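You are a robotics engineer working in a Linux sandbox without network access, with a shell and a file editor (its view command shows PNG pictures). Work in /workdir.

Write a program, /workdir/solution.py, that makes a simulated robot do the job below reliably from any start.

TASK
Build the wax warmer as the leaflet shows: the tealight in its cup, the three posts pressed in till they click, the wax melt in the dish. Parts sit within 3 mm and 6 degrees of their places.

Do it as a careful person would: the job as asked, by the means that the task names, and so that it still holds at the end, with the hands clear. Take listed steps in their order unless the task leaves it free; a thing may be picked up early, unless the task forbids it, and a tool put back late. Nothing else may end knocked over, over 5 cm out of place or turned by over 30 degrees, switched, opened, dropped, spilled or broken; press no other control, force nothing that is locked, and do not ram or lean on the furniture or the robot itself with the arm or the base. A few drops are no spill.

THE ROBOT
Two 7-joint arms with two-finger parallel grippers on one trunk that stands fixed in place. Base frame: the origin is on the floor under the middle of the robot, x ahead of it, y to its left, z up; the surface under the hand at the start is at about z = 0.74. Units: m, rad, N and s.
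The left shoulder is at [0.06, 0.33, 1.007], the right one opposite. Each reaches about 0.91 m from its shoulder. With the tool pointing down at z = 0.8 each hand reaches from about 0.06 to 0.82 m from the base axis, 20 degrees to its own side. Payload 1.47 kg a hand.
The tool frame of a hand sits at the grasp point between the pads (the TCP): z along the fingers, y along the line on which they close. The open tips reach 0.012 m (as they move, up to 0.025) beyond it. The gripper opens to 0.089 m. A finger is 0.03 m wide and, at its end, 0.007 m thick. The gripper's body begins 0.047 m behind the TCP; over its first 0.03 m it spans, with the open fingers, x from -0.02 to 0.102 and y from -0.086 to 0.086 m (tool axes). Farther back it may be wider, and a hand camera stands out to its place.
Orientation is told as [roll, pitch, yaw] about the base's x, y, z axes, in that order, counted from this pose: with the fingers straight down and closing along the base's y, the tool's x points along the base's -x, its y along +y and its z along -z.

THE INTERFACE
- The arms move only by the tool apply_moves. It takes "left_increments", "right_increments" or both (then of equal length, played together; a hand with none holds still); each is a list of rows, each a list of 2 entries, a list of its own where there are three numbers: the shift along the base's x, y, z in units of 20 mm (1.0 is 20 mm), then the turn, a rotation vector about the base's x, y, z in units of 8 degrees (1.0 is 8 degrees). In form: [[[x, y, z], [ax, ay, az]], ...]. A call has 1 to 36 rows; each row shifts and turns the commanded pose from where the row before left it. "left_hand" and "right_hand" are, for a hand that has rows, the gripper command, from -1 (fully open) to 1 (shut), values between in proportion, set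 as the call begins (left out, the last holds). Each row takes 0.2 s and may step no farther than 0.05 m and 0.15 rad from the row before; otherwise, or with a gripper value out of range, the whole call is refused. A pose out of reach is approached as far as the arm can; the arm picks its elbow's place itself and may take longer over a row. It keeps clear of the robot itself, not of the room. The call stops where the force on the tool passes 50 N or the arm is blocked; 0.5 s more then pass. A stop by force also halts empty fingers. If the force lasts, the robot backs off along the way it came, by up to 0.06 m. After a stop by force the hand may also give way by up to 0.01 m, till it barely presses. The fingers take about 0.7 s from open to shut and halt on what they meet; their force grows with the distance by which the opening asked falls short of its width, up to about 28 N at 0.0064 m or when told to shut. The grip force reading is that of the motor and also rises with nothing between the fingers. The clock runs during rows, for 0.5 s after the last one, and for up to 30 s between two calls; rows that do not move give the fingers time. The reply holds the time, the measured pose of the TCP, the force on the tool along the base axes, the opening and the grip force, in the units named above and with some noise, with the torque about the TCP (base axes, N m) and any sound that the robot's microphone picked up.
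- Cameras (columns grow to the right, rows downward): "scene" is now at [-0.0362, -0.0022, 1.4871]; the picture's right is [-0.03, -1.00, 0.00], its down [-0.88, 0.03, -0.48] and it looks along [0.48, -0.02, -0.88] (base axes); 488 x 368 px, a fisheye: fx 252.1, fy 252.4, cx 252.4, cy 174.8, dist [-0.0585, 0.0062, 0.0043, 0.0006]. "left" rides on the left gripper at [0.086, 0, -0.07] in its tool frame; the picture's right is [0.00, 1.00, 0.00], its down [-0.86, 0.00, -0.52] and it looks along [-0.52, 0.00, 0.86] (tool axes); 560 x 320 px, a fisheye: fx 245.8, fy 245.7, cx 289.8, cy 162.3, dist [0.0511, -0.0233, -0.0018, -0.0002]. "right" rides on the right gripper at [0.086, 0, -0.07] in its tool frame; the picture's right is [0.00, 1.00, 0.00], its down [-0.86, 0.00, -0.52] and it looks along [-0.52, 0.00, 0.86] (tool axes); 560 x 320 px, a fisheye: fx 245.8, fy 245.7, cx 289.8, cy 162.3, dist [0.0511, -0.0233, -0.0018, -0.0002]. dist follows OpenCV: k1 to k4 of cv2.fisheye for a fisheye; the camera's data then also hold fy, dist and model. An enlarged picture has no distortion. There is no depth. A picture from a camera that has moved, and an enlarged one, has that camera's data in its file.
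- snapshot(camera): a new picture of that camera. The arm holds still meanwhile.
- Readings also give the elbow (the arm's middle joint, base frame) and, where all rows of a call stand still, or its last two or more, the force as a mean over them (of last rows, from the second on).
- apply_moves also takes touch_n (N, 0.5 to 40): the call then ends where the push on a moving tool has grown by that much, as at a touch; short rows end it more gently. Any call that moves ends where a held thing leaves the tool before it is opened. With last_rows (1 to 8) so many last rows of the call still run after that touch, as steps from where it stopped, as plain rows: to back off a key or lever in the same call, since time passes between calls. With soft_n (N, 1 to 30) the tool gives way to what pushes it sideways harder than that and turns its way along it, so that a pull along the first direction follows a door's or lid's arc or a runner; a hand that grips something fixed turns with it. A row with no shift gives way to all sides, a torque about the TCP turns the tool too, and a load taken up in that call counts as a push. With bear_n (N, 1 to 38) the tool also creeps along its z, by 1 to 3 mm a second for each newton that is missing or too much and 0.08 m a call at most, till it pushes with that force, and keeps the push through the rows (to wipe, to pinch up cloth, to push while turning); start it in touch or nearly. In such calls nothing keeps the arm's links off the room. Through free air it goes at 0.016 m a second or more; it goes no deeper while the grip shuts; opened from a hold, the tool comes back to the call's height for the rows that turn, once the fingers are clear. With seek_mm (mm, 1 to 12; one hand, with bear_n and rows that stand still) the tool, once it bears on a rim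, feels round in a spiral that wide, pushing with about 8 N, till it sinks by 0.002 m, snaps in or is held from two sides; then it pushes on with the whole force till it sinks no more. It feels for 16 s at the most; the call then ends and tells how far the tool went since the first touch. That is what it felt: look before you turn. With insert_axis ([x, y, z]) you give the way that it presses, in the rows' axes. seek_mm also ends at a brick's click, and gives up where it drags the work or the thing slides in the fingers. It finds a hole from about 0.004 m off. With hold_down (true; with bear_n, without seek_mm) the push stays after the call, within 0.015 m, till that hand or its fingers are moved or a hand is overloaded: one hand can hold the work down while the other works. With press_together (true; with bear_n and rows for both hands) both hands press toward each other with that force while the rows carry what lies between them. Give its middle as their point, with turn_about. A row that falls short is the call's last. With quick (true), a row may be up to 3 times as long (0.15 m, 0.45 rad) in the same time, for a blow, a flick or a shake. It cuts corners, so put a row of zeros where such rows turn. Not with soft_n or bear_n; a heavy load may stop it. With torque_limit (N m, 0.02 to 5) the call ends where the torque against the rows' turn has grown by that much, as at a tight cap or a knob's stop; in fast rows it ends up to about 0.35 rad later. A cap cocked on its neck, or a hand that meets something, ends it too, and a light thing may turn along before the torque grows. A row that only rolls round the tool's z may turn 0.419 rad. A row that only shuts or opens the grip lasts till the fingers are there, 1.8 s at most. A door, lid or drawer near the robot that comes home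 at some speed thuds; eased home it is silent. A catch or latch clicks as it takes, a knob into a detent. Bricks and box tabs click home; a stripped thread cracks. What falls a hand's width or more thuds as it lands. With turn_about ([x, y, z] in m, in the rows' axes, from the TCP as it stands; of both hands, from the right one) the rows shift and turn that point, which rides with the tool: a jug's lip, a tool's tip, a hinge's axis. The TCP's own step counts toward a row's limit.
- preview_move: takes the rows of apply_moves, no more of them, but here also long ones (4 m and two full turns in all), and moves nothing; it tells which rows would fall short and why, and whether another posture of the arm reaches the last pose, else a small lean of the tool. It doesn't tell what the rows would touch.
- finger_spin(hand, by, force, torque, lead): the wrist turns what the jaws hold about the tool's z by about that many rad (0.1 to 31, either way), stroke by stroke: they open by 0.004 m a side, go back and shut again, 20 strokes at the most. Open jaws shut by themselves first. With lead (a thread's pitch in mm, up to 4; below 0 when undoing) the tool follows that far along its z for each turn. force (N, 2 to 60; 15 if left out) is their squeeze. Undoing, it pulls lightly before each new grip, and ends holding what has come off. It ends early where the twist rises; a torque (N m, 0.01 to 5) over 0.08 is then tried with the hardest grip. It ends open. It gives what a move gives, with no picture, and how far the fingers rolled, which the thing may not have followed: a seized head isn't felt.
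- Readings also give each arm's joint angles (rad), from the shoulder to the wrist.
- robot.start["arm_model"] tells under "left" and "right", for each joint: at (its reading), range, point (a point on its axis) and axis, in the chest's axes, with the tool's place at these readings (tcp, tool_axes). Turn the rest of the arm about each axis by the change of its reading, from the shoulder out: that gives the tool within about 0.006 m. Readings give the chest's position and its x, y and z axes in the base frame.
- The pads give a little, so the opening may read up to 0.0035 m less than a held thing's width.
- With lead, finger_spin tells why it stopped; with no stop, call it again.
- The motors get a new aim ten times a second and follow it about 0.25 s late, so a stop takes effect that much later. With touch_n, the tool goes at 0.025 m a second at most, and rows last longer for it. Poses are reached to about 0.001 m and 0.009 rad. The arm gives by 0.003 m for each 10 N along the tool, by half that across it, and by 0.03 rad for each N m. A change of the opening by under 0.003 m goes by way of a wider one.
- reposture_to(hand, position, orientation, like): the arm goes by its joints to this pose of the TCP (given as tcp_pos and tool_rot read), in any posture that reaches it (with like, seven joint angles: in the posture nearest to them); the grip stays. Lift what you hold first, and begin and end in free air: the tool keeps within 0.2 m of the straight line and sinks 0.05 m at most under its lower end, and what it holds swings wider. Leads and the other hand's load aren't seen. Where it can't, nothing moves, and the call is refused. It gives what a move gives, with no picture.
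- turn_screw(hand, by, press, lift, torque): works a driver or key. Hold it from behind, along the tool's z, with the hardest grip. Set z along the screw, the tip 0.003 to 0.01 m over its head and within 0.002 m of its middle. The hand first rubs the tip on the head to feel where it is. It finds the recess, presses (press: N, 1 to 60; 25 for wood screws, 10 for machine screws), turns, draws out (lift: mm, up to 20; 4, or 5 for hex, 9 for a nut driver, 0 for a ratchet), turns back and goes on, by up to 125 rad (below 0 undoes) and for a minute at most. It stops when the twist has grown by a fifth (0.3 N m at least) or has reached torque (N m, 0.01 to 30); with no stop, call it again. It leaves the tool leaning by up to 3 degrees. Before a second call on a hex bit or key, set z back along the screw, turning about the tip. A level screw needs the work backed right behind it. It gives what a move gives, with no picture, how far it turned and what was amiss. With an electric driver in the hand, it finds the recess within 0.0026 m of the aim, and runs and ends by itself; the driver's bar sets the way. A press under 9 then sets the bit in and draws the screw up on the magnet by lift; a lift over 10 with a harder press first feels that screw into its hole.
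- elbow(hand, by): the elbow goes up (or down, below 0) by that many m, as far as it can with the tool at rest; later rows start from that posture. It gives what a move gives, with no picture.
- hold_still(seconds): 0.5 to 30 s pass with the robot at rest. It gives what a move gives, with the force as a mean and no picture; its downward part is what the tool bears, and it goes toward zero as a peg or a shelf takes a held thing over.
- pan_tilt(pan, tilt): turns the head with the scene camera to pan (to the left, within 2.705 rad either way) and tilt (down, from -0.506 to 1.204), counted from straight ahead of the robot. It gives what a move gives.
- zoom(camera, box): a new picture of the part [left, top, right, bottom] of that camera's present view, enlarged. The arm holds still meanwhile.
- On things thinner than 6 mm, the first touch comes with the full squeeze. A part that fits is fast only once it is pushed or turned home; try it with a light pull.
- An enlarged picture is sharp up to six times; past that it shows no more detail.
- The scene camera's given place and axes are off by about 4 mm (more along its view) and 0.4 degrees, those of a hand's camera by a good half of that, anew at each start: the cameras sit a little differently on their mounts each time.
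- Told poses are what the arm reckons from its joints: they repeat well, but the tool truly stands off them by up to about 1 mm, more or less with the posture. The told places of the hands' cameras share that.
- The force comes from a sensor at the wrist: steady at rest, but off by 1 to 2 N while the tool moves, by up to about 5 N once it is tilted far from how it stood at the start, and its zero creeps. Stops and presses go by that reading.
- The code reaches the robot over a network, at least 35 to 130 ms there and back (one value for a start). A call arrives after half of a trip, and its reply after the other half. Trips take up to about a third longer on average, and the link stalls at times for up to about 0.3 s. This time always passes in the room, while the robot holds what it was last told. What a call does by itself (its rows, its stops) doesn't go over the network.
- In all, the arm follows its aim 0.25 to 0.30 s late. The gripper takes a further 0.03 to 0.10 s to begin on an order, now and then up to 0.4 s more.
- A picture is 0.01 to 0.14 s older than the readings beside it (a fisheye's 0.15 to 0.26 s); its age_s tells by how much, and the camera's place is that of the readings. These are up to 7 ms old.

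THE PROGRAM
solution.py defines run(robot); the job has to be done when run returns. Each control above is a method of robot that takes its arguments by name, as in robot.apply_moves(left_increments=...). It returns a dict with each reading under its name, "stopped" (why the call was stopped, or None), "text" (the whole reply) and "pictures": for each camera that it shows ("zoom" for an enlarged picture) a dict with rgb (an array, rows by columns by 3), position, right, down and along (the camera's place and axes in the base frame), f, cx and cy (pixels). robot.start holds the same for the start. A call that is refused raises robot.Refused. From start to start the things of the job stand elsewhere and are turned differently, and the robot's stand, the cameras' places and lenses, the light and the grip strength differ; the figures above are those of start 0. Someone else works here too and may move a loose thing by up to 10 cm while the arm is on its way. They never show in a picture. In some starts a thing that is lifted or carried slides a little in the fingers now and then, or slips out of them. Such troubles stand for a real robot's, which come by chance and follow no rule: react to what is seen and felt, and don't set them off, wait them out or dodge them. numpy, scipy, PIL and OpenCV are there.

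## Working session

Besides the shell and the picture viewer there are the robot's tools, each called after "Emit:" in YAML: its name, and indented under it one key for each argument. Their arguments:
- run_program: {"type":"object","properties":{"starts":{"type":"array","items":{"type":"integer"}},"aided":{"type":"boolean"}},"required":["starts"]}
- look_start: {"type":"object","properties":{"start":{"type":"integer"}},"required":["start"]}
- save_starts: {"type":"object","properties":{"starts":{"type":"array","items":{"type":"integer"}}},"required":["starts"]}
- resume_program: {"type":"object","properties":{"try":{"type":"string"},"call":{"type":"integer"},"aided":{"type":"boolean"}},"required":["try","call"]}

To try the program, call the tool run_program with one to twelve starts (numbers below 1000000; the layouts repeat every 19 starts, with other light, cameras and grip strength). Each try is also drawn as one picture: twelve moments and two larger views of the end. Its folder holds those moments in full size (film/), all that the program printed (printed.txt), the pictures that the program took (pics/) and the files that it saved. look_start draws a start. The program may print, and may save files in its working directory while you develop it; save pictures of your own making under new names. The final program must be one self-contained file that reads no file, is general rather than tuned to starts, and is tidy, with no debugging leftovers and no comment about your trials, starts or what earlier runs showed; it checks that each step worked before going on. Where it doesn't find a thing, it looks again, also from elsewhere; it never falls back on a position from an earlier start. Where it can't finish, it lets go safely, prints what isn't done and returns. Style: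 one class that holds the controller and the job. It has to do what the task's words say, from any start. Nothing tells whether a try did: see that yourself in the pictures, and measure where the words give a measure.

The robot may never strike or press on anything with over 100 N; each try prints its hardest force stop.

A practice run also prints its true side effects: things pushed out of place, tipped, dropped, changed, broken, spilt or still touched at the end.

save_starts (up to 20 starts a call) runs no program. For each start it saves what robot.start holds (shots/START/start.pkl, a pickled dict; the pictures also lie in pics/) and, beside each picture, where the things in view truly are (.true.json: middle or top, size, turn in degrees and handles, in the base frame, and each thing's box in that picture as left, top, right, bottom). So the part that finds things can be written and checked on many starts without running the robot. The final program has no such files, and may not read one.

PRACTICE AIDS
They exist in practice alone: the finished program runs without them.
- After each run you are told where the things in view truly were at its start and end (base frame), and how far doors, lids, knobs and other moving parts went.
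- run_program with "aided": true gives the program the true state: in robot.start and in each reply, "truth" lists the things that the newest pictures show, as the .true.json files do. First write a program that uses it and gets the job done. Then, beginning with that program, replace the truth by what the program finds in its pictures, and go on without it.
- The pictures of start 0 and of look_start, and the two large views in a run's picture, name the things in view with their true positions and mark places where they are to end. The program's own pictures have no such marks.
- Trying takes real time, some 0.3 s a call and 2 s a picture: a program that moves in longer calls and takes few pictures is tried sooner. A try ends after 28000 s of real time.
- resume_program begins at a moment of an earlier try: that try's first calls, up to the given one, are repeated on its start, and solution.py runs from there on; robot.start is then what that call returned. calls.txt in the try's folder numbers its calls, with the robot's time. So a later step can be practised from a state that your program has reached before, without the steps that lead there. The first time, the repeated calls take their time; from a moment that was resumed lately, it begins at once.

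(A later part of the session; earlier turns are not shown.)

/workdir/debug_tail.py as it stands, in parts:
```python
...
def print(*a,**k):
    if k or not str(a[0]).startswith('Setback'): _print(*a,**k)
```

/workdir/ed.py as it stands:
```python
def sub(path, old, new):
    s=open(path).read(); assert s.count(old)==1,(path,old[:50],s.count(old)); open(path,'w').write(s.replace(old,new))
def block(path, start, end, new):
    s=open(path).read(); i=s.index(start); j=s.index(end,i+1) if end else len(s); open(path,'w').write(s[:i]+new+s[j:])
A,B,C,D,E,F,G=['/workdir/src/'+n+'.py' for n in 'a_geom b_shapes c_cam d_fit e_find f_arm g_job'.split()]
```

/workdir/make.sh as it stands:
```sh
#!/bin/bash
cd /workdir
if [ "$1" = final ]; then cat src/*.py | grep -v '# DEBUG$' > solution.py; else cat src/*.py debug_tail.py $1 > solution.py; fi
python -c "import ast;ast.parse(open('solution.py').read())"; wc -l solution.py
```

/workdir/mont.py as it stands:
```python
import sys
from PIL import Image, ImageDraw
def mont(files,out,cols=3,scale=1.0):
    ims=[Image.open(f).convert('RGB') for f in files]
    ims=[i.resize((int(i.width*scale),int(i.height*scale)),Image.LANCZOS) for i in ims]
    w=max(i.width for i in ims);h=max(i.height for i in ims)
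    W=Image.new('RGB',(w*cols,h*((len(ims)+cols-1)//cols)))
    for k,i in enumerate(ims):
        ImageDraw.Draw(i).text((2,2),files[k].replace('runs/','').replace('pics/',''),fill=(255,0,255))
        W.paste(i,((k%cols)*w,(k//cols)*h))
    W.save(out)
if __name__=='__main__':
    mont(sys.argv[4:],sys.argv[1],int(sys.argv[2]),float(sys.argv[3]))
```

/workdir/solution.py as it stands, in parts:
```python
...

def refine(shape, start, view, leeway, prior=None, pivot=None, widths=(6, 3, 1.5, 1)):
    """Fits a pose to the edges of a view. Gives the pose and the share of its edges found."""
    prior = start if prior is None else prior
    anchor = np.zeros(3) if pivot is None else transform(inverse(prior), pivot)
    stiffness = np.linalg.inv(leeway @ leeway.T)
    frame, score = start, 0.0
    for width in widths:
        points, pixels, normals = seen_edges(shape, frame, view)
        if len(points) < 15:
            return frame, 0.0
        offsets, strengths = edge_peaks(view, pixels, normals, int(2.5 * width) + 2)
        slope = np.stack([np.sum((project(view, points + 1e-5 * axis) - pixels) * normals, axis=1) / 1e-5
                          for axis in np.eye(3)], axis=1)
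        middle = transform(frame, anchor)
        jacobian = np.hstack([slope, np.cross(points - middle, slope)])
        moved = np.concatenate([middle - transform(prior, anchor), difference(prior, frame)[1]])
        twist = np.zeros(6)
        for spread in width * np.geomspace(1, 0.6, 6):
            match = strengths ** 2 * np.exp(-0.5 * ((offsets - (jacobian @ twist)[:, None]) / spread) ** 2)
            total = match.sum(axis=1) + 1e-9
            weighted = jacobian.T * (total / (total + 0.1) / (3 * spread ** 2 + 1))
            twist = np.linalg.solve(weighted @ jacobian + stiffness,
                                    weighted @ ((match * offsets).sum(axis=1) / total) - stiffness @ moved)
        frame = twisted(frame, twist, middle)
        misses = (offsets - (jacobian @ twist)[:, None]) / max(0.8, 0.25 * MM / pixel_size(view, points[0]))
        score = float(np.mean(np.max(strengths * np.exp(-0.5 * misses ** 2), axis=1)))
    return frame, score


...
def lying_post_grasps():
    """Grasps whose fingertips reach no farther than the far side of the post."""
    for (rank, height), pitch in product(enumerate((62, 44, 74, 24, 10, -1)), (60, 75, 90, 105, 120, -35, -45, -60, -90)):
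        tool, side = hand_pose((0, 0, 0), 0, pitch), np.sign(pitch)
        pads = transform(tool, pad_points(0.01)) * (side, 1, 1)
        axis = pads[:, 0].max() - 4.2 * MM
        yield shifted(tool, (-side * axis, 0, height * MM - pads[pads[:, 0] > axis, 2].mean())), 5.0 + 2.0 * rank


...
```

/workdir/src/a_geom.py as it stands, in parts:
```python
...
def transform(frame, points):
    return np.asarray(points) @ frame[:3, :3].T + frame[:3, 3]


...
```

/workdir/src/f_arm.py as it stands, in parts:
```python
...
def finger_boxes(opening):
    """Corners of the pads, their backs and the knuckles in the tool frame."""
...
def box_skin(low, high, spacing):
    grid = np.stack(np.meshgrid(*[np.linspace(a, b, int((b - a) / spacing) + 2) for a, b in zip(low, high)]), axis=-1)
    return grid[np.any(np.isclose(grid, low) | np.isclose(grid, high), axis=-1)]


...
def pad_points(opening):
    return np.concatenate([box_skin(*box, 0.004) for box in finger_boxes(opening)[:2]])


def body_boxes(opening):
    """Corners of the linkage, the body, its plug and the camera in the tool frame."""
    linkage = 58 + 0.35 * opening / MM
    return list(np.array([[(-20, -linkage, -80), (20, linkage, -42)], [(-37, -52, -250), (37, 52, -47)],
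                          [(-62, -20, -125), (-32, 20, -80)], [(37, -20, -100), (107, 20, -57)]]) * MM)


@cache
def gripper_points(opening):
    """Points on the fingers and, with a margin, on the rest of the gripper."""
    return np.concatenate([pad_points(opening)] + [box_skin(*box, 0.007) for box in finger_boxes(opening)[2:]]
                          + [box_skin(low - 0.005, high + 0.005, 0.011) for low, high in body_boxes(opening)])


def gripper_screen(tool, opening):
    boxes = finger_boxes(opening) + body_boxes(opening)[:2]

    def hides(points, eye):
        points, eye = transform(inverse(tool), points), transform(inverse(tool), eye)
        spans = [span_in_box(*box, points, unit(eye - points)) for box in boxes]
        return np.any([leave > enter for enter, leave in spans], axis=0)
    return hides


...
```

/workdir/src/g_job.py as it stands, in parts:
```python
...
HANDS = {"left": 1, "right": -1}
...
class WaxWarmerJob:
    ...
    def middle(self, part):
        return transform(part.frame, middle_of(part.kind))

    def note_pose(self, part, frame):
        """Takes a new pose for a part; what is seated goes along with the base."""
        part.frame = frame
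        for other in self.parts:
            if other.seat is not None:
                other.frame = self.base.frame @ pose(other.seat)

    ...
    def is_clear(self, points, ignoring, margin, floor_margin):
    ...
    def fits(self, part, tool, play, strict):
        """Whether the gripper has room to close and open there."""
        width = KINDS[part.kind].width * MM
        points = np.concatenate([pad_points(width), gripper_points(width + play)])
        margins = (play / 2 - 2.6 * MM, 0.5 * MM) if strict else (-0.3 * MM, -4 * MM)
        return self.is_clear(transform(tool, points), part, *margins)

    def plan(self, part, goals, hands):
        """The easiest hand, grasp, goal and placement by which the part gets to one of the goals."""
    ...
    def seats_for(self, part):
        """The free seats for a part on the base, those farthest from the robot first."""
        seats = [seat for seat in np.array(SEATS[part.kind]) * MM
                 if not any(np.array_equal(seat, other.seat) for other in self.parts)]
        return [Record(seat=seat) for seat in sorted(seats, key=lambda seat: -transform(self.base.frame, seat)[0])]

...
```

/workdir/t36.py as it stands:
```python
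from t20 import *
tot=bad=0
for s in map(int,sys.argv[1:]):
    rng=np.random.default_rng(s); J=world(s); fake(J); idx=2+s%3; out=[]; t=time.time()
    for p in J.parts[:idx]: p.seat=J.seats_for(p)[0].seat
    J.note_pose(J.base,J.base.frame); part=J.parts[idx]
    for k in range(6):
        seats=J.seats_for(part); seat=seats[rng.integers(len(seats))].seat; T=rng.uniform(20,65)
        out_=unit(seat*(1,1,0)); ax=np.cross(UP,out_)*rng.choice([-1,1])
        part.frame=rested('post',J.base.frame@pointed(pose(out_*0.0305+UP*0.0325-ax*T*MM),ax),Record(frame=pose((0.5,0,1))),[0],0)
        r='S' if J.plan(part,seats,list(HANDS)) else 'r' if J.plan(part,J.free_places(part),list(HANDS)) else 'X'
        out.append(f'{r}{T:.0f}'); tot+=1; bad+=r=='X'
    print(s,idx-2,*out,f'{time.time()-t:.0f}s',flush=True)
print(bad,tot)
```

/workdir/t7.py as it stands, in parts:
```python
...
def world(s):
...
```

Emit:
run_program:
  starts: [286,287,288,289,290,291,292,295,296,297]
  aided: true

```text
start 286: the program ran to its end; ended at 751 s after 334 calls; force stops 0; side effects: none; picture: runs/044_start286/film.png
truly, at the start (base frame, m): warmer base middle [0.563, -0.018, 0.76], turned 57.0 degrees; amber candle cup middle [0.597, -0.157, 0.756], turned -135.0 degrees; white tealight middle [0.72, -0.347, 0.757], turned 46.0 degrees; three-armed ring middle [0.574, 0.192, 0.754], turned -61.0 degrees; melt dish middle [0.422, -0.228, 0.752], turned -124.0 degrees; flower wax melt middle [0.577, -0.324, 0.758], turned -24.0 degrees; brass post middle [0.687, 0.265, 0.794], turned 90.0 degrees; brass post middle [0.687, 0.205, 0.794], turned 90.0 degrees; brass post middle [0.687, 0.145, 0.794], turned 90.0 degrees; teal t-shirt middle [0.623, 0.534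, 0.79], its own corners (two of the hem, then the upper outer ends) [[0.722, 0.491, 0.746], [0.69, 0.51, 0.745], [0.72, 0.574, 0.775], [0.72, 0.559, 0.748]], the middle of its top edge [0.564, 0.556, 0.822], 12% lying open; washing basket middle [0.62, 0.54, 0.782], turned -90.0 degrees; dish board middle [0.625, -0.235, 0.744], turned -90.0 degrees
truly, at the end (base frame, m): warmer base middle [0.563, -0.018, 0.76], turned 56.0 degrees; amber candle cup middle [0.563, -0.017, 0.773], turned -105.0 degrees; white tealight middle [0.564, -0.017, 0.782], turned 121.0 degrees; three-armed ring middle [0.574, 0.192, 0.754], turned -61.0 degrees; melt dish middle [0.422, -0.228, 0.752], turned -124.0 degrees; flower wax melt middle [0.577, -0.324, 0.758], turned -24.0 degrees; brass post middle [0.527, 0.007, 0.812], turned -5.0 degrees; brass post middle [0.56, -0.062, 0.812], turned 161.0 degrees; brass post middle [0.603, 0.002, 0.812], turned 71.0 degrees; teal t-shirt middle [0.623, 0.534, 0.79], its own corners (two of the hem, then the upper outer ends) [[0.722, 0.491, 0.746], [0.69, 0.51, 0.745], [0.72, 0.574, 0.775], [0.72, 0.559, 0.748]], the middle of its top edge [0.564, 0.556, 0.822], 12% lying open; washing basket middle [0.62, 0.54, 0.782], turned -90.0 degrees; folded teal t-shirt middle [0.679, -0.579, 0.769], turned -89.0 degrees; dish board middle [0.625, -0.235, 0.744], turned -90.0 degrees; folded teal t-shirt middle [0.696, -0.574, 0.749], turned -91.0 degrees; post board middle [0.625, 0.205, 0.754], turned -90.0 degrees
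Not done: a ring isn't in place; a dish isn't in place; a melt isn't in place

start 287: the program ran to its end; ended at 644 s after 291 calls; force stops 0; side effects: none; picture: runs/044_start287/film.png
truly, at the start (base frame, m): warmer base middle [0.662, 0.005, 0.76], turned 89.0 degrees; amber candle cup middle [0.616, -0.121, 0.756], turned -177.0 degrees; white tealight middle [0.675, -0.265, 0.761], turned -147.0 degrees; three-armed ring middle [0.507, 0.049, 0.745], turned 94.0 degrees; melt dish middle [0.893, -0.201, 0.752], turned 34.0 degrees; flower wax melt middle [0.502, -0.273, 0.755], turned -65.0 degrees; brass post middle [0.687, 0.315, 0.794], turned 90.0 degrees; brass post middle [0.687, 0.255, 0.794], turned 90.0 degrees; brass post middle [0.687, 0.195, 0.794], turned 90.0 degrees; dish board middle [0.599, -0.207, 0.744], turned -75.0 degrees; post board middle [0.625, 0.255, 0.754], turned -90.0 degrees
truly, at the end (base frame, m): warmer base middle [0.662, 0.005, 0.76], turned 89.0 degrees; amber candle cup middle [0.661, 0.005, 0.773], turned -178.0 degrees; white tealight middle [0.662, 0.005, 0.782], turned -133.0 degrees; three-armed ring middle [0.507, 0.049, 0.745], turned 94.0 degrees; melt dish middle [0.893, -0.201, 0.752], turned 34.0 degrees; flower wax melt middle [0.502, -0.273, 0.755], turned -65.0 degrees; brass post middle [0.618, 0.006, 0.812], turned 62.0 degrees; brass post middle [0.683, -0.033, 0.812], turned 96.0 degrees; brass post middle [0.684, 0.043, 0.812], turned 120.0 degrees; teal t-shirt middle [0.623, 0.584, 0.79], its own corners (two of the hem, then the upper outer ends) [[0.722, 0.541, 0.746], [0.69, 0.56, 0.745], [0.72, 0.624, 0.775], [0.72, 0.609, 0.748]], the middle of its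 top edge [0.564, 0.606, 0.822], 12% lying open; folded teal t-shirt middle [0.679, -0.529, 0.769], turned -89.0 degrees; washing basket middle [0.62, 0.59, 0.782], turned -90.0 degrees; folded teal t-shirt middle [0.696, -0.524, 0.749], turned -91.0 degrees; post board middle [0.625, 0.255, 0.754], turned -90.0 degrees; dish board middle [0.599, -0.207, 0.744], turned -75.0 degrees
Not done: a ring isn't in place; a dish isn't in place; a melt isn't in place

start 288: the program ran to its end; ended at 1140 s after 483 calls; force stops 0; side effects: none; picture: runs/044_start288/film.png
truly, at the start (base frame, m): warmer base middle [0.621, 0.005, 0.76], turned -98.0 degrees; amber candle cup middle [0.464, -0.068, 0.747], turned -118.0 degrees; white tealight middle [0.603, -0.116, 0.752], turned -108.0 degrees; three-armed ring middle [0.517, 0.185, 0.752], turned 32.0 degrees; melt dish middle [0.704, -0.319, 0.761], turned -57.0 degrees; flower wax melt middle [0.684, -0.233, 0.758], turned -168.0 degrees; brass post middle [0.687, 0.265, 0.794], turned 90.0 degrees; brass post middle [0.687, 0.205, 0.794], turned 90.0 degrees; brass post middle [0.687, 0.145, 0.794], turned 90.0 degrees; post board middle [0.625, 0.205, 0.754], turned -90.0 degrees; dish board middle [0.64, -0.246, 0.744], turned -92.0 degrees
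truly, at the end (base frame, m): warmer base middle [0.621, 0.005, 0.76], turned -99.0 degrees; amber candle cup middle [0.621, 0.005, 0.773], turned -111.0 degrees; white tealight middle [0.622, 0.006, 0.782], turned -132.0 degrees; three-armed ring middle [0.507, 0.185, 0.75], turned 27.0 degrees; melt dish middle [0.704, -0.319, 0.761], turned -57.0 degrees; flower wax melt middle [0.684, -0.233, 0.758], turned -168.0 degrees; brass post middle [0.577, 0.203, 0.754], turned 166.0 degrees; brass post middle [0.605, 0.046, 0.812], turned 170.0 degrees; brass post middle [0.665, -0.002, 0.812], turned 8.0 degrees; teal t-shirt middle [0.623, 0.534, 0.79], its own corners (two of the hem, then the upper outer ends) [[0.722, 0.491, 0.746], [0.69, 0.51, 0.745], [0.72, 0.574, 0.775], [0.72, 0.559, 0.748]], the middle of its top edge [0.564, 0.556, 0.822], 12% lying open; washing basket middle [0.62, 0.54, 0.782], turned -90.0 degrees; folded teal t-shirt middle [0.679, -0.579, 0.769], turned -89.0 degrees; dish board middle [0.64, -0.246, 0.744], turned -92.0 degrees; folded teal t-shirt middle [0.696, -0.574, 0.749], turned -91.0 degrees; post board middle [0.625, 0.205, 0.754], turned -90.0 degrees
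Not done: a post isn't in place; a ring isn't in place; a dish isn't in place; a melt isn't in place

start 289: the program ran to its end; ended at 654 s after 283 calls; force stops 0; side effects: none; picture: runs/044_start289/film.png
truly, at the start (base frame, m): warmer base middle [0.742, -0.137, 0.76], turned 1.0 degrees; amber candle cup middle [0.559, -0.314, 0.753], turned -81.0 degrees; white tealight middle [0.527, -0.15, 0.752], turned 159.0 degrees; three-armed ring middle [0.591, 0.017, 0.754], turned -17.0 degrees; melt dish middle [0.568, -0.45, 0.753], turned -105.0 degrees; flower wax melt middle [0.683, -0.457, 0.749], turned 67.0 degrees; brass post middle [0.737, 0.165, 0.794], turned 90.0 degrees; brass post middle [0.737, 0.105, 0.794], turned 90.0 degrees; brass post middle [0.737, 0.045, 0.794], turned 90.0 degrees; post board middle [0.675, 0.105, 0.754], turned -90.0 degrees; teal t-shirt middle [0.673, 0.434, 0.79], its own corners (two of the hem, then the upper outer ends) [[0.772, 0.391, 0.746], [0.74, 0.41, 0.745], [0.77, 0.474, 0.775], [0.77, 0.459, 0.748]], the middle of its top edge [0.615, 0.456, 0.822], 12% lying open
truly, at the end (base frame, m): warmer base middle [0.742, -0.137, 0.76], turned 1.0 degrees; amber candle cup middle [0.742, -0.136, 0.773], turned -6.0 degrees; white tealight middle [0.742, -0.136, 0.782], turned 142.0 degrees; three-armed ring middle [0.59, 0.017, 0.754], turned -17.0 degrees; melt dish middle [0.568, -0.45, 0.753], turned -105.0 degrees; flower wax melt middle [0.683, -0.457, 0.749], turned 67.0 degrees; brass post middle [0.704, -0.159, 0.812], turned 90.0 degrees; brass post middle [0.742, -0.093, 0.812], turned 77.0 degrees; brass post middle [0.78, -0.158, 0.812], turned -9.0 degrees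; teal t-shirt middle [0.673, 0.434, 0.79], its own corners (two of the hem, then the upper outer ends) [[0.772, 0.391, 0.746], [0.74, 0.41, 0.745], [0.77, 0.474, 0.775], [0.77, 0.459, 0.748]], the middle of its top edge [0.615, 0.456, 0.822], 12% lying open; washing basket middle [0.67, 0.44, 0.782], turned -90.0 degrees; dish board middle [0.675, -0.335, 0.744], turned -90.0 degrees
Not done: a ring isn't in place; a dish isn't in place; a melt isn't in place

start 290: the program ran to its end; ended at 431 s after 225 calls; force stops 0; side effects: none; picture: runs/044_start290/film.png
truly, at the start (base frame, m): warmer base middle [0.456, 0.028, 0.76], turned -24.0 degrees; amber candle cup middle [0.458, -0.278, 0.753], turned -63.0 degrees; white tealight middle [0.556, -0.215, 0.761], turned -161.0 degrees; three-armed ring middle [0.489, 0.255, 0.754], turned -17.0 degrees; melt dish middle [0.642, -0.21, 0.761], turned -100.0 degrees; flower wax melt middle [0.627, 0.037, 0.749], turned 15.0 degrees; brass post middle [0.637, 0.315, 0.794], turned 90.0 degrees; brass post middle [0.637, 0.255, 0.794], turned 90.0 degrees; brass post middle [0.637, 0.195, 0.794], turned 90.0 degrees; dish board middle [0.57, -0.197, 0.744], turned -88.0 degrees; post board middle [0.575, 0.255, 0.754], turned -90.0 degrees; wax warmer leaflet middle [0.803, -0.038, 0.873], turned -94.0 degrees
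truly, at the end (base frame, m): warmer base middle [0.456, 0.028, 0.76], turned -24.0 degrees; amber candle cup middle [0.456, 0.028, 0.773], turned -26.0 degrees; white tealight middle [0.456, 0.029, 0.782], turned -138.0 degrees; three-armed ring middle [0.489, 0.255, 0.754], turned -17.0 degrees; melt dish middle [0.642, -0.21, 0.761], turned -100.0 degrees; flower wax melt middle [0.627, 0.037, 0.749], turned 15.0 degrees; brass post middle [0.412, 0.023, 0.812], turned 39.0 degrees; brass post middle [0.473, 0.068, 0.812], turned 47.0 degrees; brass post middle [0.482, -0.008, 0.812], turned 65.0 degrees; teal t-shirt middle [0.573, 0.584, 0.79], its own corners (two of the hem, then the upper outer ends) [[0.673, 0.541, 0.746], [0.64, 0.559, 0.745], [0.67, 0.624, 0.775], [0.67, 0.609, 0.748]], the middle of its top edge [0.515, 0.606, 0.822], 12% lying open; folded teal t-shirt middle [0.629, -0.529, 0.769], turned -89.0 degrees; washing basket middle [0.57, 0.59, 0.782], turned -90.0 degrees; folded teal t-shirt middle [0.646, -0.524, 0.749], turned -91.0 degrees; post board middle [0.575, 0.255, 0.754], turned -90.0 degrees; dish board middle [0.57, -0.197, 0.744], turned -88.0 degrees
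Not done: a ring isn't in place; a dish isn't in place; a melt isn't in place

start 291: the program ran to its end; ended at 792 s after 319 calls; force stops 0; side effects: none; picture: runs/044_start291/film.png
truly, at the start (base frame, m): warmer base middle [0.582, -0.036, 0.76], turned 106.0 degrees; amber candle cup middle [0.711, -0.236, 0.756], turned 138.0 degrees; white tealight middle [0.642, -0.397, 0.757], turned 90.0 degrees; three-armed ring middle [0.614, 0.192, 0.754], turned 174.0 degrees; melt dish middle [0.557, -0.181, 0.758], turned 135.0 degrees; flower wax melt middle [0.418, -0.191, 0.749], turned 78.0 degrees; brass post middle [0.687, 0.215, 0.794], turned 90.0 degrees; brass post middle [0.687, 0.155, 0.794], turned 90.0 degrees; brass post middle [0.687, 0.095, 0.794], turned 90.0 degrees; dish board middle [0.625, -0.285, 0.744], turned -90.0 degrees; post board middle [0.625, 0.155, 0.754], turned -90.0 degrees; teal t-shirt middle [0.623, 0.484, 0.79], its own corners (two of the hem, then the upper outer ends) [[0.722, 0.441, 0.746], [0.69, 0.46, 0.745], [0.72, 0.524, 0.775], [0.72, 0.509, 0.748]], the middle of its top edge [0.565, 0.506, 0.822], 12% lying open; washing basket middle [0.62, 0.49, 0.782], turned -90.0 degrees
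truly, at the end (base frame, m): warmer base middle [0.582, -0.036, 0.76], turned 106.0 degrees; amber candle cup middle [0.582, -0.036, 0.773], turned 138.0 degrees; white tealight middle [0.583, -0.035, 0.782], turned 133.0 degrees; three-armed ring middle [0.614, 0.192, 0.754], turned 174.0 degrees; melt dish middle [0.557, -0.181, 0.758], turned 135.0 degrees; flower wax melt middle [0.418, -0.191, 0.749], turned 78.0 degrees; brass post middle [0.54, -0.049, 0.812], turned -163.0 degrees; brass post middle [0.592, 0.006, 0.812], turned -103.0 degrees; brass post middle [0.614, -0.067, 0.812], turned -163.0 degrees; teal t-shirt middle [0.623, 0.484, 0.79], its own corners (two of the hem, then the upper outer ends) [[0.722, 0.441, 0.746], [0.69, 0.46, 0.745], [0.72, 0.524, 0.775], [0.72, 0.509, 0.748]], the middle of its top edge [0.565, 0.506, 0.822], 12% lying open; washing basket middle [0.62, 0.49, 0.782], turned -90.0 degrees; dish board middle [0.625, -0.285, 0.744], turned -90.0 degrees; folded teal t-shirt middle [0.679, -0.629, 0.769], turned -89.0 degrees; folded teal t-shirt middle [0.696, -0.624, 0.749], turned -91.0 degrees; post board middle [0.625, 0.155, 0.754], turned -90.0 degrees
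Not done: a ring isn't in place; a dish isn't in place; a melt isn't in place

start 292: the program ran to its end; ended at 686 s after 286 calls; force stops 0; side effects: none; picture: runs/044_start292/film.png
truly, at the start (base frame, m): warmer base middle [0.572, 0.077, 0.76], turned -97.0 degrees; amber candle cup middle [0.557, -0.094, 0.756], turned -76.0 degrees; white tealight middle [0.528, -0.224, 0.761], turned 46.0 degrees; three-armed ring middle [0.385, 0.19, 0.745], turned 77.0 degrees; melt dish middle [0.396, -0.051, 0.752], turned 149.0 degrees; flower wax melt middle [0.439, -0.132, 0.749], turned 44.0 degrees; brass post middle [0.637, 0.365, 0.794], turned 90.0 degrees; brass post middle [0.637, 0.305, 0.794], turned 90.0 degrees; brass post middle [0.637, 0.245, 0.794], turned 90.0 degrees; post board middle [0.575, 0.305, 0.754], turned -90.0 degrees; dish board middle [0.575, -0.135, 0.744], turned -90.0 degrees
truly, at the end (base frame, m): warmer base middle [0.572, 0.077, 0.76], turned -96.0 degrees; amber candle cup middle [0.572, 0.077, 0.773], turned -64.0 degrees; white tealight middle [0.573, 0.078, 0.782], turned 72.0 degrees; three-armed ring middle [0.385, 0.19, 0.745], turned 77.0 degrees; melt dish middle [0.396, -0.051, 0.752], turned 149.0 degrees; flower wax melt middle [0.439, -0.132, 0.749], turned 44.0 degrees; brass post middle [0.546, 0.041, 0.812], turned -132.0 degrees; brass post middle [0.554, 0.117, 0.812], turned -111.0 degrees; brass post middle [0.616, 0.072, 0.812], turned -73.0 degrees; folded teal t-shirt middle [0.629, -0.479, 0.769], turned -89.0 degrees; folded teal t-shirt middle [0.646, -0.474, 0.749], turned -91.0 degrees; post board middle [0.575, 0.305, 0.754], turned -90.0 degrees; teal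 t-shirt middle [0.573, 0.634, 0.79], its own corners (two of the hem, then the upper outer ends) [[0.673, 0.591, 0.746], [0.64, 0.609, 0.745], [0.67, 0.674, 0.775], [0.67, 0.659, 0.748]], the middle of its top edge [0.515, 0.656, 0.822], 12% lying open; washing basket middle [0.57, 0.64, 0.782], turned -90.0 degrees; dish board middle [0.575, -0.135, 0.744], turned -90.0 degrees
Not done: a ring isn't in place; a dish isn't in place; a melt isn't in place

start 295: the program ran to its end; ended at 712 s after 312 calls; force stops 0; side effects: none; picture: runs/044_start295/film.png
truly, at the start (base frame, m): warmer base middle [0.702, -0.071, 0.76], turned -17.0 degrees; amber candle cup middle [0.523, -0.046, 0.747], turned -129.0 degrees; white tealight middle [0.629, -0.302, 0.761], turned 71.0 degrees; three-armed ring middle [0.593, 0.167, 0.754], turned 178.0 degrees; melt dish middle [0.761, -0.362, 0.761], turned -80.0 degrees; flower wax melt middle [0.673, -0.417, 0.749], turned -88.0 degrees; brass post middle [0.737, 0.215, 0.794], turned 90.0 degrees; brass post middle [0.737, 0.155, 0.794], turned 90.0 degrees; brass post middle [0.737, 0.095, 0.794], turned 90.0 degrees; post board middle [0.675, 0.155, 0.754], turned -90.0 degrees; dish board middle [0.675, -0.285, 0.744], turned -90.0 degrees
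truly, at the end (base frame, m): warmer base middle [0.702, -0.071, 0.76], turned -17.0 degrees; amber candle cup middle [0.701, -0.071, 0.773], turned -102.0 degrees; white tealight middle [0.702, -0.071, 0.782], turned 106.0 degrees; three-armed ring middle [0.592, 0.167, 0.754], turned 178.0 degrees; melt dish middle [0.761, -0.362, 0.761], turned -80.0 degrees; flower wax melt middle [0.673, -0.417, 0.749], turned -88.0 degrees; brass post middle [0.659, -0.08, 0.812], turned 102.0 degrees; brass post middle [0.715, -0.029, 0.812], turned -137.0 degrees; brass post middle [0.732, -0.103, 0.812], turned 103.0 degrees; teal t-shirt middle [0.673, 0.484, 0.79], its own corners (two of the hem, then the upper outer ends) [[0.772, 0.441, 0.746], [0.74, 0.46, 0.745], [0.77, 0.524, 0.775], [0.77, 0.509, 0.748]], the middle of its top edge [0.615, 0.506, 0.822], 12% lying open; washing basket middle [0.67, 0.49, 0.782], turned -90.0 degrees; dish board middle [0.675, -0.285, 0.744], turned -90.0 degrees; folded teal t-shirt middle [0.729, -0.629, 0.769], turned -89.0 degrees
Not done: a ring isn't in place; a dish isn't in place; a melt isn't in place

start 296: the program ran to its end; ended at 864 s after 336 calls; force stops 0; side effects: none; picture: runs/044_start296/film.png
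truly, at the start (base frame, m): warmer base middle [0.615, -0.03, 0.76], turned -85.0 degrees; amber candle cup middle [0.729, -0.114, 0.747], turned 13.0 degrees; white tealight middle [0.641, -0.169, 0.761], turned -31.0 degrees; three-armed ring middle [0.485, -0.057, 0.745], turned -94.0 degrees; melt dish middle [0.667, -0.242, 0.761], turned 10.0 degrees; flower wax melt middle [0.591, -0.367, 0.749], turned -20.0 degrees; brass post middle [0.687, 0.265, 0.794], turned 90.0 degrees; brass post middle [0.687, 0.205, 0.794], turned 90.0 degrees; brass post middle [0.687, 0.145, 0.794], turned 90.0 degrees; post board middle [0.625, 0.205, 0.754], turned -90.0 degrees; dish board middle [0.625, -0.235, 0.744], turned -90.0 degrees; teal t-shirt middle [0.623, 0.534, 0.79], its own corners (two of the hem, then the upper outer ends) [[0.722, 0.491, 0.746], [0.69, 0.51, 0.745], [0.72, 0.574, 0.775], [0.72, 0.559, 0.748]], the middle of its top edge [0.564, 0.556, 0.822], 12% lying open; washing basket middle [0.62, 0.54, 0.782], turned -90.0 degrees
truly, at the end (base frame, m): warmer base middle [0.615, -0.03, 0.76], turned -85.0 degrees; amber candle cup middle [0.615, -0.029, 0.773], turned 23.0 degrees; white tealight middle [0.616, -0.029, 0.782], turned -12.0 degrees; three-armed ring middle [0.485, -0.057, 0.745], turned -94.0 degrees; melt dish middle [0.607, -0.251, 0.761], turned 8.0 degrees; flower wax melt middle [0.591, -0.367, 0.749], turned -20.0 degrees; brass post middle [0.59, 0.006, 0.812], turned 20.0 degrees; brass post middle [0.596, -0.07, 0.812], turned 159.0 degrees; brass post middle [0.659, -0.026, 0.812], turned 53.0 degrees; teal t-shirt middle [0.623, 0.534, 0.79], its own corners (two of the hem, then the upper outer ends) [[0.722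, 0.491, 0.746], [0.69, 0.51, 0.745], [0.72, 0.574, 0.775], [0.72, 0.559, 0.748]], the middle of its top edge [0.564, 0.556, 0.822], 12% lying open; washing basket middle [0.62, 0.54, 0.782], turned -90.0 degrees; folded teal t-shirt middle [0.679, -0.579, 0.769], turned -89.0 degrees; dish board middle [0.625, -0.235, 0.744], turned -90.0 degrees; folded teal t-shirt middle [0.696, -0.574, 0.749], turned -91.0 degrees; post board middle [0.625, 0.205, 0.754], turned -90.0 degrees
Not done: a ring isn't in place; a dish isn't in place; a melt isn't in place

start 297: the program ran to its end; ended at 590 s after 263 calls; force stops 0; side effects: none; picture: runs/044_start297/film.png
truly, at the start (base frame, m): warmer base middle [0.581, -0.082, 0.76], turned -88.0 degrees; amber candle cup middle [0.55, -0.236, 0.755], turned -34.0 degrees; white tealight middle [0.63, -0.461, 0.752], turned 118.0 degrees; three-armed ring middle [0.404, -0.071, 0.745], turned 31.0 degrees; melt dish middle [0.504, -0.321, 0.761], turned -6.0 degrees; flower wax melt middle [0.388, -0.216, 0.749], turned -96.0 degrees; brass post middle [0.637, 0.165, 0.794], turned 90.0 degrees; brass post middle [0.637, 0.105, 0.794], turned 90.0 degrees; brass post middle [0.637, 0.045, 0.794], turned 90.0 degrees; dish board middle [0.575, -0.335, 0.744], turned -90.0 degrees; post board middle [0.575, 0.105, 0.754], turned -90.0 degrees; folded teal t-shirt middle [0.629, -0.679, 0.769], turned -89.0 degrees; folded teal t-shirt middle [0.646, -0.674, 0.749], turned -91.0 degrees; wax warmer leaflet middle [0.827, -0.054, 0.873], turned -90.0 degrees; teal t-shirt middle [0.573, 0.434, 0.79], its own corners (two of the hem, then the upper outer ends) [[0.672, 0.391, 0.746],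 [0.64, 0.41, 0.745], [0.67, 0.474, 0.775], [0.67, 0.459, 0.748]], the middle of its top edge [0.515, 0.456, 0.822], 12% lying open
truly, at the end (base frame, m): warmer base middle [0.583, -0.081, 0.76], turned -90.0 degrees; amber candle cup middle [0.583, -0.081, 0.773], turned -96.0 degrees; white tealight middle [0.584, -0.081, 0.782], turned -153.0 degrees; three-armed ring middle [0.404, -0.071, 0.745], turned 31.0 degrees; melt dish middle [0.504, -0.321, 0.761], turned -6.0 degrees; flower wax melt middle [0.388, -0.216, 0.749], turned -96.0 degrees; brass post middle [0.561, -0.043, 0.812], turned 170.0 degrees; brass post middle [0.561, -0.119, 0.812], turned 177.0 degrees; brass post middle [0.627, -0.081, 0.812], turned 72.0 degrees; teal t-shirt middle [0.573, 0.434, 0.79], its own corners (two of the hem, then the upper outer ends) [[0.672, 0.391, 0.746], [0.64, 0.41, 0.745], [0.67, 0.474, 0.775], [0.67, 0.459, 0.748]], the middle of its top edge [0.515, 0.456, 0.822], 12% lying open; washing basket middle [0.57, 0.44, 0.782], turned -90.0 degrees; dish board middle [0.575, -0.335, 0.744], turned -90.0 degrees; folded teal t-shirt middle [0.629, -0.679, 0.769], turned -89.0 degrees; folded teal t-shirt middle [0.646, -0.674, 0.749], turned -91.0 degrees
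Not done: a ring isn't in place; a dish isn't in place; a melt isn't in place
```

```bash
cd /workdir; cp -r src old/src_044; grep -c DROP runs/044_*/log.txt | cut -d: -f2 | xargs; grep -hE 'CRASH|CAPPED' runs/044_*/log.txt; for s in 288; do echo == $s; n=$(grep -n DROP runs/044_start$s/log.txt | tail -1 | cut -d: -f1); tail -n +$n runs/044_start$s/log.txt | grep -vE ' (base|stroke|sidebase|side|seated|spot) ' | sed 's/  */ /g; s/^[0-9]*s //' | cut -c1-130 | head -44; done; grep -h SETBACK runs/044_*/log.txt | cut -d' ' -f4- | cut -c1-50 | sed 's/row [0-9]*//' | sort | uniq -c
```

```text
3 3 3 3 3 3 3 2 2 3
2025s c479 CAPPED
== 288
c326 DROP post 4 22 [(array([ 37., 158., 14.]), 90)]
c328 SETBACK drop
c336 inspect left post 0.5 | err [-3.4 1.6 -6.1] tilt 89.5 90 v075
c338 second left post 0.63 | err [-0.1 2. -0. ] tilt 90.0 90 v076
c338 final | err [-0.1 2. 0. ] tilt 90.0 90
c338 plan left False 1 19.0 lean 30 60 cost 7.0
c340 check 0.68 | err [0.4 2.6 1.2] tilt 88.8 90 v077
c342 grip 0.0 18.9 [ 0.2 -0.4 -0.6] [0.4, 0.2, -0.3]
c344 SETBACK the post isn't between the fingers
c352 inspect left post 0.47 | err [0.2 3.8 1.6] tilt 78.9 90 v078
c354 second left post 0.61 | err [-1.3 1.7 -0.2] tilt 90.1 90 v079
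c354 final | err [-1.3 1.8 0. ] tilt 90.0 90
c354 plan left False 5 21.6 lean 33 60 cost 11.0
c356 check 0.52 | err [-2. 0.7 0.2] tilt 89.6 90 v080
c359 SETBACK the fingers met something beside the post
c367 inspect left post 0.48 | err [-1.4 1.7 -0.4] tilt 89.8 90 v081
c369 second left post 0.6 | err [-0.5 2.6 -0. ] tilt 90.0 90 v082
c369 final | err [-0.5 2.6 0. ] tilt 90.0 90
c369 plan left False 4 22.6 lean 47 45 cost 11.0
c371 check 0.61 | err [-1. 1.6 0.6] tilt 89.4 90 v083
c373 grip 0.01 26.2 [-0.6 -0.1 0.8] [1.5, -0.2, 2.7]
c381 held 0.40 0.60 0,0,0 [ 0.4 -0.1 -0.2] | err [ 0.7 3.2 -0.7] tilt 0.6 1 v085
c383 down post gap 0 short 26.8 [-1.7, 1.2, 1.5]
c388 held 0.10 0.32 0,0,0 [-0.5 0.1 -0. ] | err [-0.8 3.9 -0.4] tilt 0.4 1 v088
c395 held 0.58 0.77 0,0,0 [ 0.1 -0.7 0.1] | err [0.3 2.5 0.1] tilt 0.8 1 v091
c402 held 0.45 0.69 0,0,0 [-0.1 -0.2 0.1] | err [ 0.9 2.5 -0.1] tilt 0.4 0 v094
c404 down post gap 0 short 25.3 [0.4, 0.4, -0.2]
c409 held 0.20 0.39 0,0,0 [ 0.4 -0.1 0.1] | err [0.6 2.7 0.1] tilt 0.1 0 v097
c411 down post gap 0 short 25.8 [-0.6, 1.8, 1.5]
c418 held 0.58 0.49 0,0,0 [-0.1 0.1 0.3] | err [-0.2 0.8 0.4] tilt 89.1 90 v099
c420 down True gap 0.0 short -0.4 [0.0, 0.3, 2.6]
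c422 SETBACK the post doesn't go in
c431 inspect left post 0.5 | err [-2.5 4.2 -5.5] tilt 90.0 90 v101
c433 second left post 0.6 | err [ 0. 1.2 -0.2] tilt 90.1 90 v102
c433 final | err [0. 1.3 0. ] tilt 90.0 90
c433 plan left False 4 22.7 lean 47 45 cost 11.0
c435 check 0.64 | err [-0. 1.3 0.6] tilt 89.4 90 v103
c437 grip 0.01 25.9 [-0.2 -0.3 0.8] [1.4, 0.1, 2.7]
c445 held 0.39 0.62 0,0,0 [-0.3 0. -0.5] | err [ 1. 3.2 -0.8] tilt 0.8 1 v105
c447 down post gap 0 short 25.4 [-0.3, 0.9, -0.3]
c452 held 0.20 0.43 0,0,0 [ 0.3 -0.1 0.4] | err [1.4 3.7 0.2] tilt 0.9 1 v108
c459 held 0.60 0.81 0,0,0 [-0.3 -0.5 -0.2] | err [ 0.1 3.9 -0.8] tilt 0.1 0 v111
c461 down post gap 0 short 23.3 [0.5, 0.3, 0.9]
c466 held 0.59 0.78 0,0,0 [0. 0.1 0. ] | err [ 0.4 3.6 -0.1] tilt 0.5 0 v114
     28 drop
      1 stopped in  (left hand): the held thing left
      2 stopped in  (left hand): the held thing left 
      1 the cup has moved
      1 the fingers can't get at the post
      5 the fingers met something beside the post
      3 the post doesn't go in
      2 the post isn't between the fingers
     24 the post isn't in its seat
```

```bash
cd /workdir && d=runs/044_start288; python mont.py pics/m.png 3 0.7 $d/v084* $d/v085* $d/v086* $d/v088* $d/v089* $d/v095*; sed -n '/^382 /,/^384 /p' $d/calls.txt; grep -h ' down post' runs/044_*/log.txt | awk '$8>15' | cut -c1-80 | head; grep -h "doesn't go in" -B8 runs/044_start2{86,87,89,9?}/log.txt | cut -c1-120 | head -20
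```

```text
382 915.6 s apply_moves
383 917.0 s apply_moves
384 918.2 s apply_moves
478s c126 down post gap 0 short 19.2  [0.0, 0.2, -0.3]
506s c133 down post gap 0 short 20.5  [0.0, 0.1, -0.1]
546s c140 down post gap 0 short 20.4  [0.2, 0.3, 0.1]
1721s c383 down post gap 0 short 26.8  [-1.7, 1.2, 1.5]
1782s c404 down post gap 0 short 25.3  [0.4, 0.4, -0.2]
1802s c411 down post gap 0 short 25.8  [-0.6, 1.8, 1.5]
1948s c447 down post gap 0 short 25.4  [-0.3, 0.9, -0.3]
1982s c461 down post gap 0 short 23.3  [0.5, 0.3, 0.9]
1999s c468 down post gap 0 short 22.1  [0.3, 0.9, 1.1]
```

View /workdir/pics/m.png

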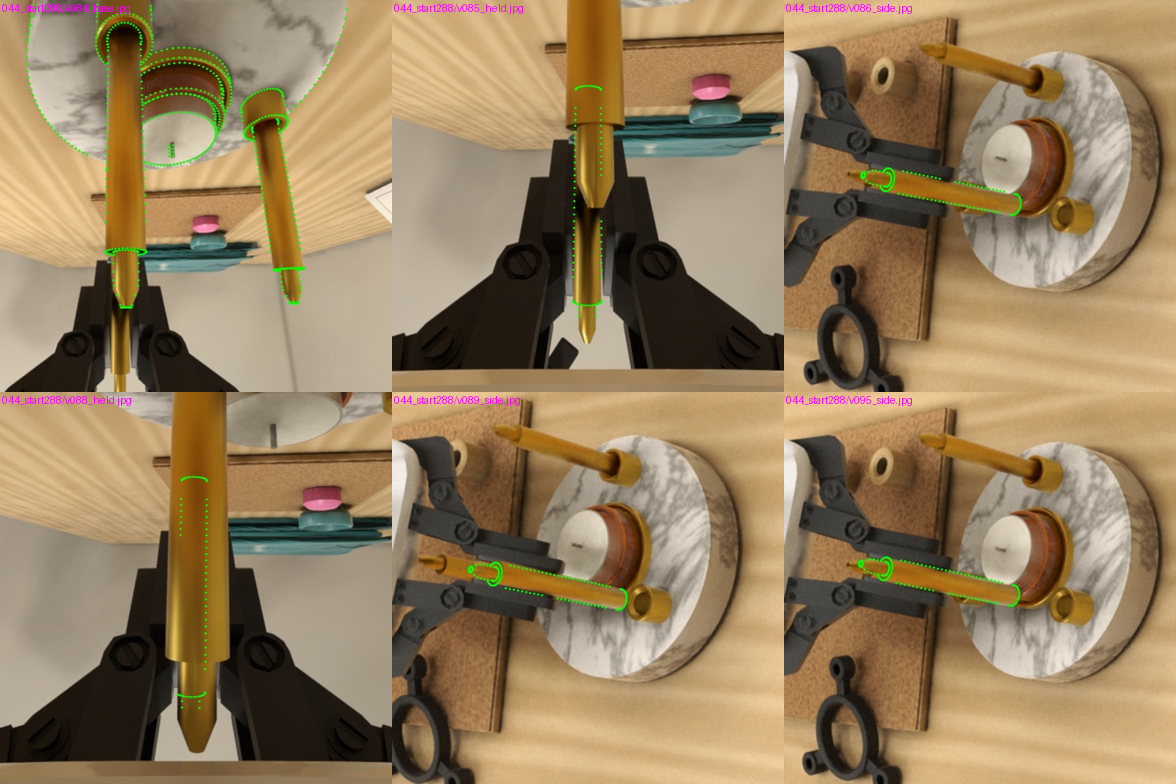

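```bash
cd /workdir && python - <<'EOF'
from ed import *
block(F,'@cache\ndef gripper_points','def gripper_screen','''@cache
def body_points(opening, margin):
    return np.concatenate([box_skin(low - margin, high + margin, 0.011) for low, high in body_boxes(opening)])


@cache
def gripper_points(opening):
    """Points on the fingers and, with a margin, on the rest of the gripper."""
    backs = [box_skin(*box, 0.007) for box in finger_boxes(opening)[2:]]
    return np.concatenate([pad_points(opening), *backs, body_points(opening, 0.005)])


''')
sub(G,'''        """Whether the gripper has room to close and open there."""''','''        """Whether the gripper has room to close and open there, with no post poking into its body."""''')
sub(G,'''        return self.is_clear(transform(tool, points), part, *margins)
''','''        return (self.is_clear(transform(tool, points), part, *margins)
                and self.is_clear(transform(tool, body_points(width + play, 0)), part, 0.005, 0))
''')
EOF
sed -n '/__main__/,$p' t7.py | head -20; (python t36.py 0 1 2 3 4 5 6 7 8 > o1 & python t36.py 9 10 11 12 13 14 15 16 17 > o2; wait; tail -qn1 o1 o2)
cat > t39.py <<'EOF'
from t20 import *
for s in map(int,sys.argv[1:]):
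    J=world(s); out=[]; L=[]; J.note=lambda *a,**k:L.append(a)
    for p in J.parts:
        L.clear(); hands=sorted(HANDS,key=lambda h:np.sum(np.linalg.norm([J.middle(p),J.middle(J.base)]-J.arms[h].points[0],axis=1)**6))
        pl=J.plan(p,J.seats_for(p),hands); out.append(f'{p.kind[:2]} '+('NONE' if pl is None else f"{L[-1][1][0]}{'' if L[-1][2] else '!'}{L[-1][4]:.0f}"))
        p.seat=(pl.goal if pl else J.seats_for(p)[0]).seat; J.note_pose(J.base,J.base.frame)
    print(s,*out,sep='|',flush=True)
EOF
(python t39.py 0 1 2 3 4 5 6 7 8 > o1 & python t39.py 9 10 11 12 13 14 15 16 17 18 > o2; wait; cat o1 o2)
```

```text
if __name__=='__main__':
  for s in map(int,sys.argv[2:]):
    J=world(s); out=[]; t=time.time()
    for p in J.parts[:4]: p.seat=J.seats_for(p)[0].seat
    J.note_pose(J.base,J.base.frame); part=J.parts[4]; n=0
    while n<12:
        c=J.base.frame[:3,3]+(J.holders[1][:3,3]-J.base.frame[:3,3])*rng.uniform(0,1)+rng.normal(0,0.08,3)
        fr=pose(c)@yawed(rng.uniform(0,360))@next(attitudes('post',[90])); fl=J.floor(transform(fr,skin('post'))).max()
        fr=shifted(fr,UP*(fl-lowest_point('post',fr)))
        if fl>0.752 or c[0]>0.82 or not J.is_clear(transform(fr,skin('post'))+MM*UP,part,0,0): continue
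        n+=1; part.frame=fr; res=''
        for k in range(3):
            pl=J.plan(part,J.seats_for(part),list(HANDS))
            if pl: res+='S'; break
            pl=J.plan(part,J.free_places(part),list(HANDS))
            if not pl: res+='X'+str(np.round(J.middle(part)[:2],2))+str(np.round(part.frame[:2,2],1)); break
            res+='r'; part.frame=pl.goal.frame
        out.append(res)
    print(s,*out,f'{time.time()-t:.0f}s',flush=True)
2 54
2 54
0|cu r0|te r3|po l4|po l2|po r4|ri r2|di r1|me r0
1|cu r1|te r1|po l1|po l1|po l1|ri l1|di r0|me r0
2|cu r1|te r1|po l1|po l2|po l1|ri l2|di r7|me r4
3|cu r1|te r1|po l1|po l1|po l1|ri l2|di r1|me r1
4|cu r1|te r1|po r4|po r5|po l5|ri r3|di r1|me r2
5|cu r1|te r1|po l1|po l0|po l0|ri l1|di r1|me l3
6|cu r1|te r1|po l2|po l1|po l2|ri l2|di r2|me r0
7|cu r1|te r1|po l0|po l0|po l0|ri l1|di l1|me r2
8|cu r1|te r1|po l1|po l0|po l1|ri l1|di r1|me r1
9|cu r6|te r2|po l3|po l1|po l2|ri l4|di r1|me r1
10|cu r1|te r1|po l5|po l3|po l2|ri l4|di r1|me r1
11|cu r2|te r1|po l1|po l2|po l1|ri r2|di r0|me r0
12|cu r2|te r1|po l2|po r2|po l1|ri r1|di r0|me r2
13|cu r1|te r1|po l1|po l1|po l1|ri l1|di r1|me r3
14|cu r0|te r0|po l1|po l1|po l1|ri l3|di r1|me r0
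15|cu r1|te l1|po l1|po l0|po l0|ri l1|di r1|me r1
16|cu r1|te r1|po r5|po l5|po r4|ri r2|di r1|me r1
17|cu r1|te r1|po l1|po l0|po l1|ri r2|di r1|me r1Traceback (most recent call last):
  File "/workdir/t39.py", line 5, in <module>
    L.clear(); hands=sorted(HANDS,key=lambda h:np.sum(np.linalg.norm([J.middle(p),J.middle(J.base)]-J.arms[h].points[0],axis=1)**6))
                     ~~~~~~^^^^^^^^^^^^^^^^^^^^^^^^^^^^^^^^^^^^^^^^^^^^^^^^^^^^^^^^^^^^^^^^^^^^^^^^^^^^^^^^^^^^^^^^^^^^^^^^^^^^^^^^^
  File "/workdir/t39.py", line 5, in <lambda>
    L.clear(); hands=sorted(HANDS,key=lambda h:np.sum(np.linalg.norm([J.middle(p),J.middle(J.base)]-J.arms[h].points[0],axis=1)**6))
                                                                      ~~~~~~~~^^^
  File "/workdir/src/g_job.py", line 140, in middle
    return transform(part.frame, middle_of(part.kind))
  File "/workdir/src/a_geom.py", line 39, in transform
    return np.asarray(points) @ frame[:3, :3].T + frame[:3, 3]
                                ~~~~~^^^^^^^^
TypeError: 'NoneType' object is not subscriptable
```

```bash
cd /workdir && ./make.sh final && cp solution.py old/final_v2.py; awk 'length>120{print FILENAME": "FNR}' solution.py; grep -nE 'DEBUG|LAST|truth|self\.note\(|self\.keep|open\(|pickle|import os' solution.py; python - <<'EOF'
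import ast,re
s=open('/workdir/solution.py').read(); t=ast.parse(s)
names=[n.name for n in ast.walk(t) if isinstance(n,(ast.FunctionDef,ast.ClassDef))]+[x.id for n in t.body if isinstance(n,ast.Assign) for g in n.targets for x in ast.walk(g) if isinstance(x,ast.Name)]+[a.asname or a.name for n in t.body if isinstance(n,(ast.Import,ast.ImportFrom)) for a in n.names]
print('unused',[n for n in names if len(re.findall(r'\b'+n+r'\b',s))<2])
for f in ast.walk(t):
    if isinstance(f,ast.FunctionDef):
        loads={x.id for x in ast.walk(f) if isinstance(x,ast.Name) and isinstance(x.ctx,ast.Load)}
        u=[a.arg for a in f.args.args if a.arg not in loads]+[x.id for x in ast.walk(f) if isinstance(x,ast.Name) and isinstance(x.ctx,ast.Store) and x.id not in loads and x.id!='_']
        if u: print(f.name,u)
print('classes',[n.name for n in t.body if isinstance(n,ast.ClassDef)], 'prior used', s.count('prior='), 'triple blank', s.count('\n\n\n\n'))
EOF
```

```text
1634 solution.py
solution.py: 840
unused ['run', '__init__']
middle ['self']
attempt ['self']
classes ['Setback', 'WaxWarmerJob'] prior used 1 triple blank 0
```

```bash
cd /workdir && sed -n 840p solution.py && python - <<'EOF'
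from ed import *
sub(F,'''    for (rank, height), pitch in product(enumerate((62, 44, 74, 24, 10, -1)), (60, 75, 90, 105, 120, -35, -45, -60, -90)):
''','''    heights, pitches = (62, 44, 74, 24, 10, -1), (60, 75, 90, 105, 120, -35, -45, -60, -90)
    for (rank, height), pitch in product(enumerate(heights), pitches):
''')
sub(D,'leeway, prior=None, pivot=None','leeway, pivot=None')
sub(D,'''    prior = start if prior is None else prior
''','')
s=open(D).read().replace('(prior','(start'); assert 'prior' not in s; open(D,'w').write(s)
EOF
./make.sh final && cp solution.py old/final_v2.py; awk 'length>120{print FILENAME": "FNR}' solution.py; grep -n 'refine(' solution.py | cut -c1-150; python t4.py 3 | cut -c1-150
```

```text
    for (rank, height), pitch in product(enumerate((62, 44, 74, 24, 10, -1)), (60, 75, 90, 105, 120, -35, -45, -60, -90)):
1634 solution.py
321:def refine(shape, start, view, leeway, pivot=None, widths=(6, 3, 1.5, 1)):
491:        frame, score = refine(shape, guess, view, leeway, widths=widths)
533:        fit, score = refine(shape, guesses[k], lead, freedom((4, 4, 0.3), (0.3, 0.3, 4)), widths=(8, 6, 3, 1.5, 1))
534:        refit, rescore = refine(shape, fit, other, freedom(1, 0.5), widths=(3, 1.5, 1))
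605:        frame, score = refine(shape, guesses[k], own, leeway, pivot=pivot)
606:        refit, side_score = refine(shape, frame, side, leeway, widths=(3, 1.5, 1))
1124:            seen, score = refine(open_finger_outline(), tool, view, freedom(3, 0.25), pivot=view.frame[:3, 3],
3 0.61 5|cu 0.59 -4,-0,1 t2|te 0.60 -1,-2,1 t2|po 0.60 2,3,-0 t1|po 0.59 2,3,-0 t0|po 0.63 3,5,-0 t0|ri 0.65 -1,2,1 t-0|di 0.62 -0,-4,1 t2|me 0.83 1,-
```

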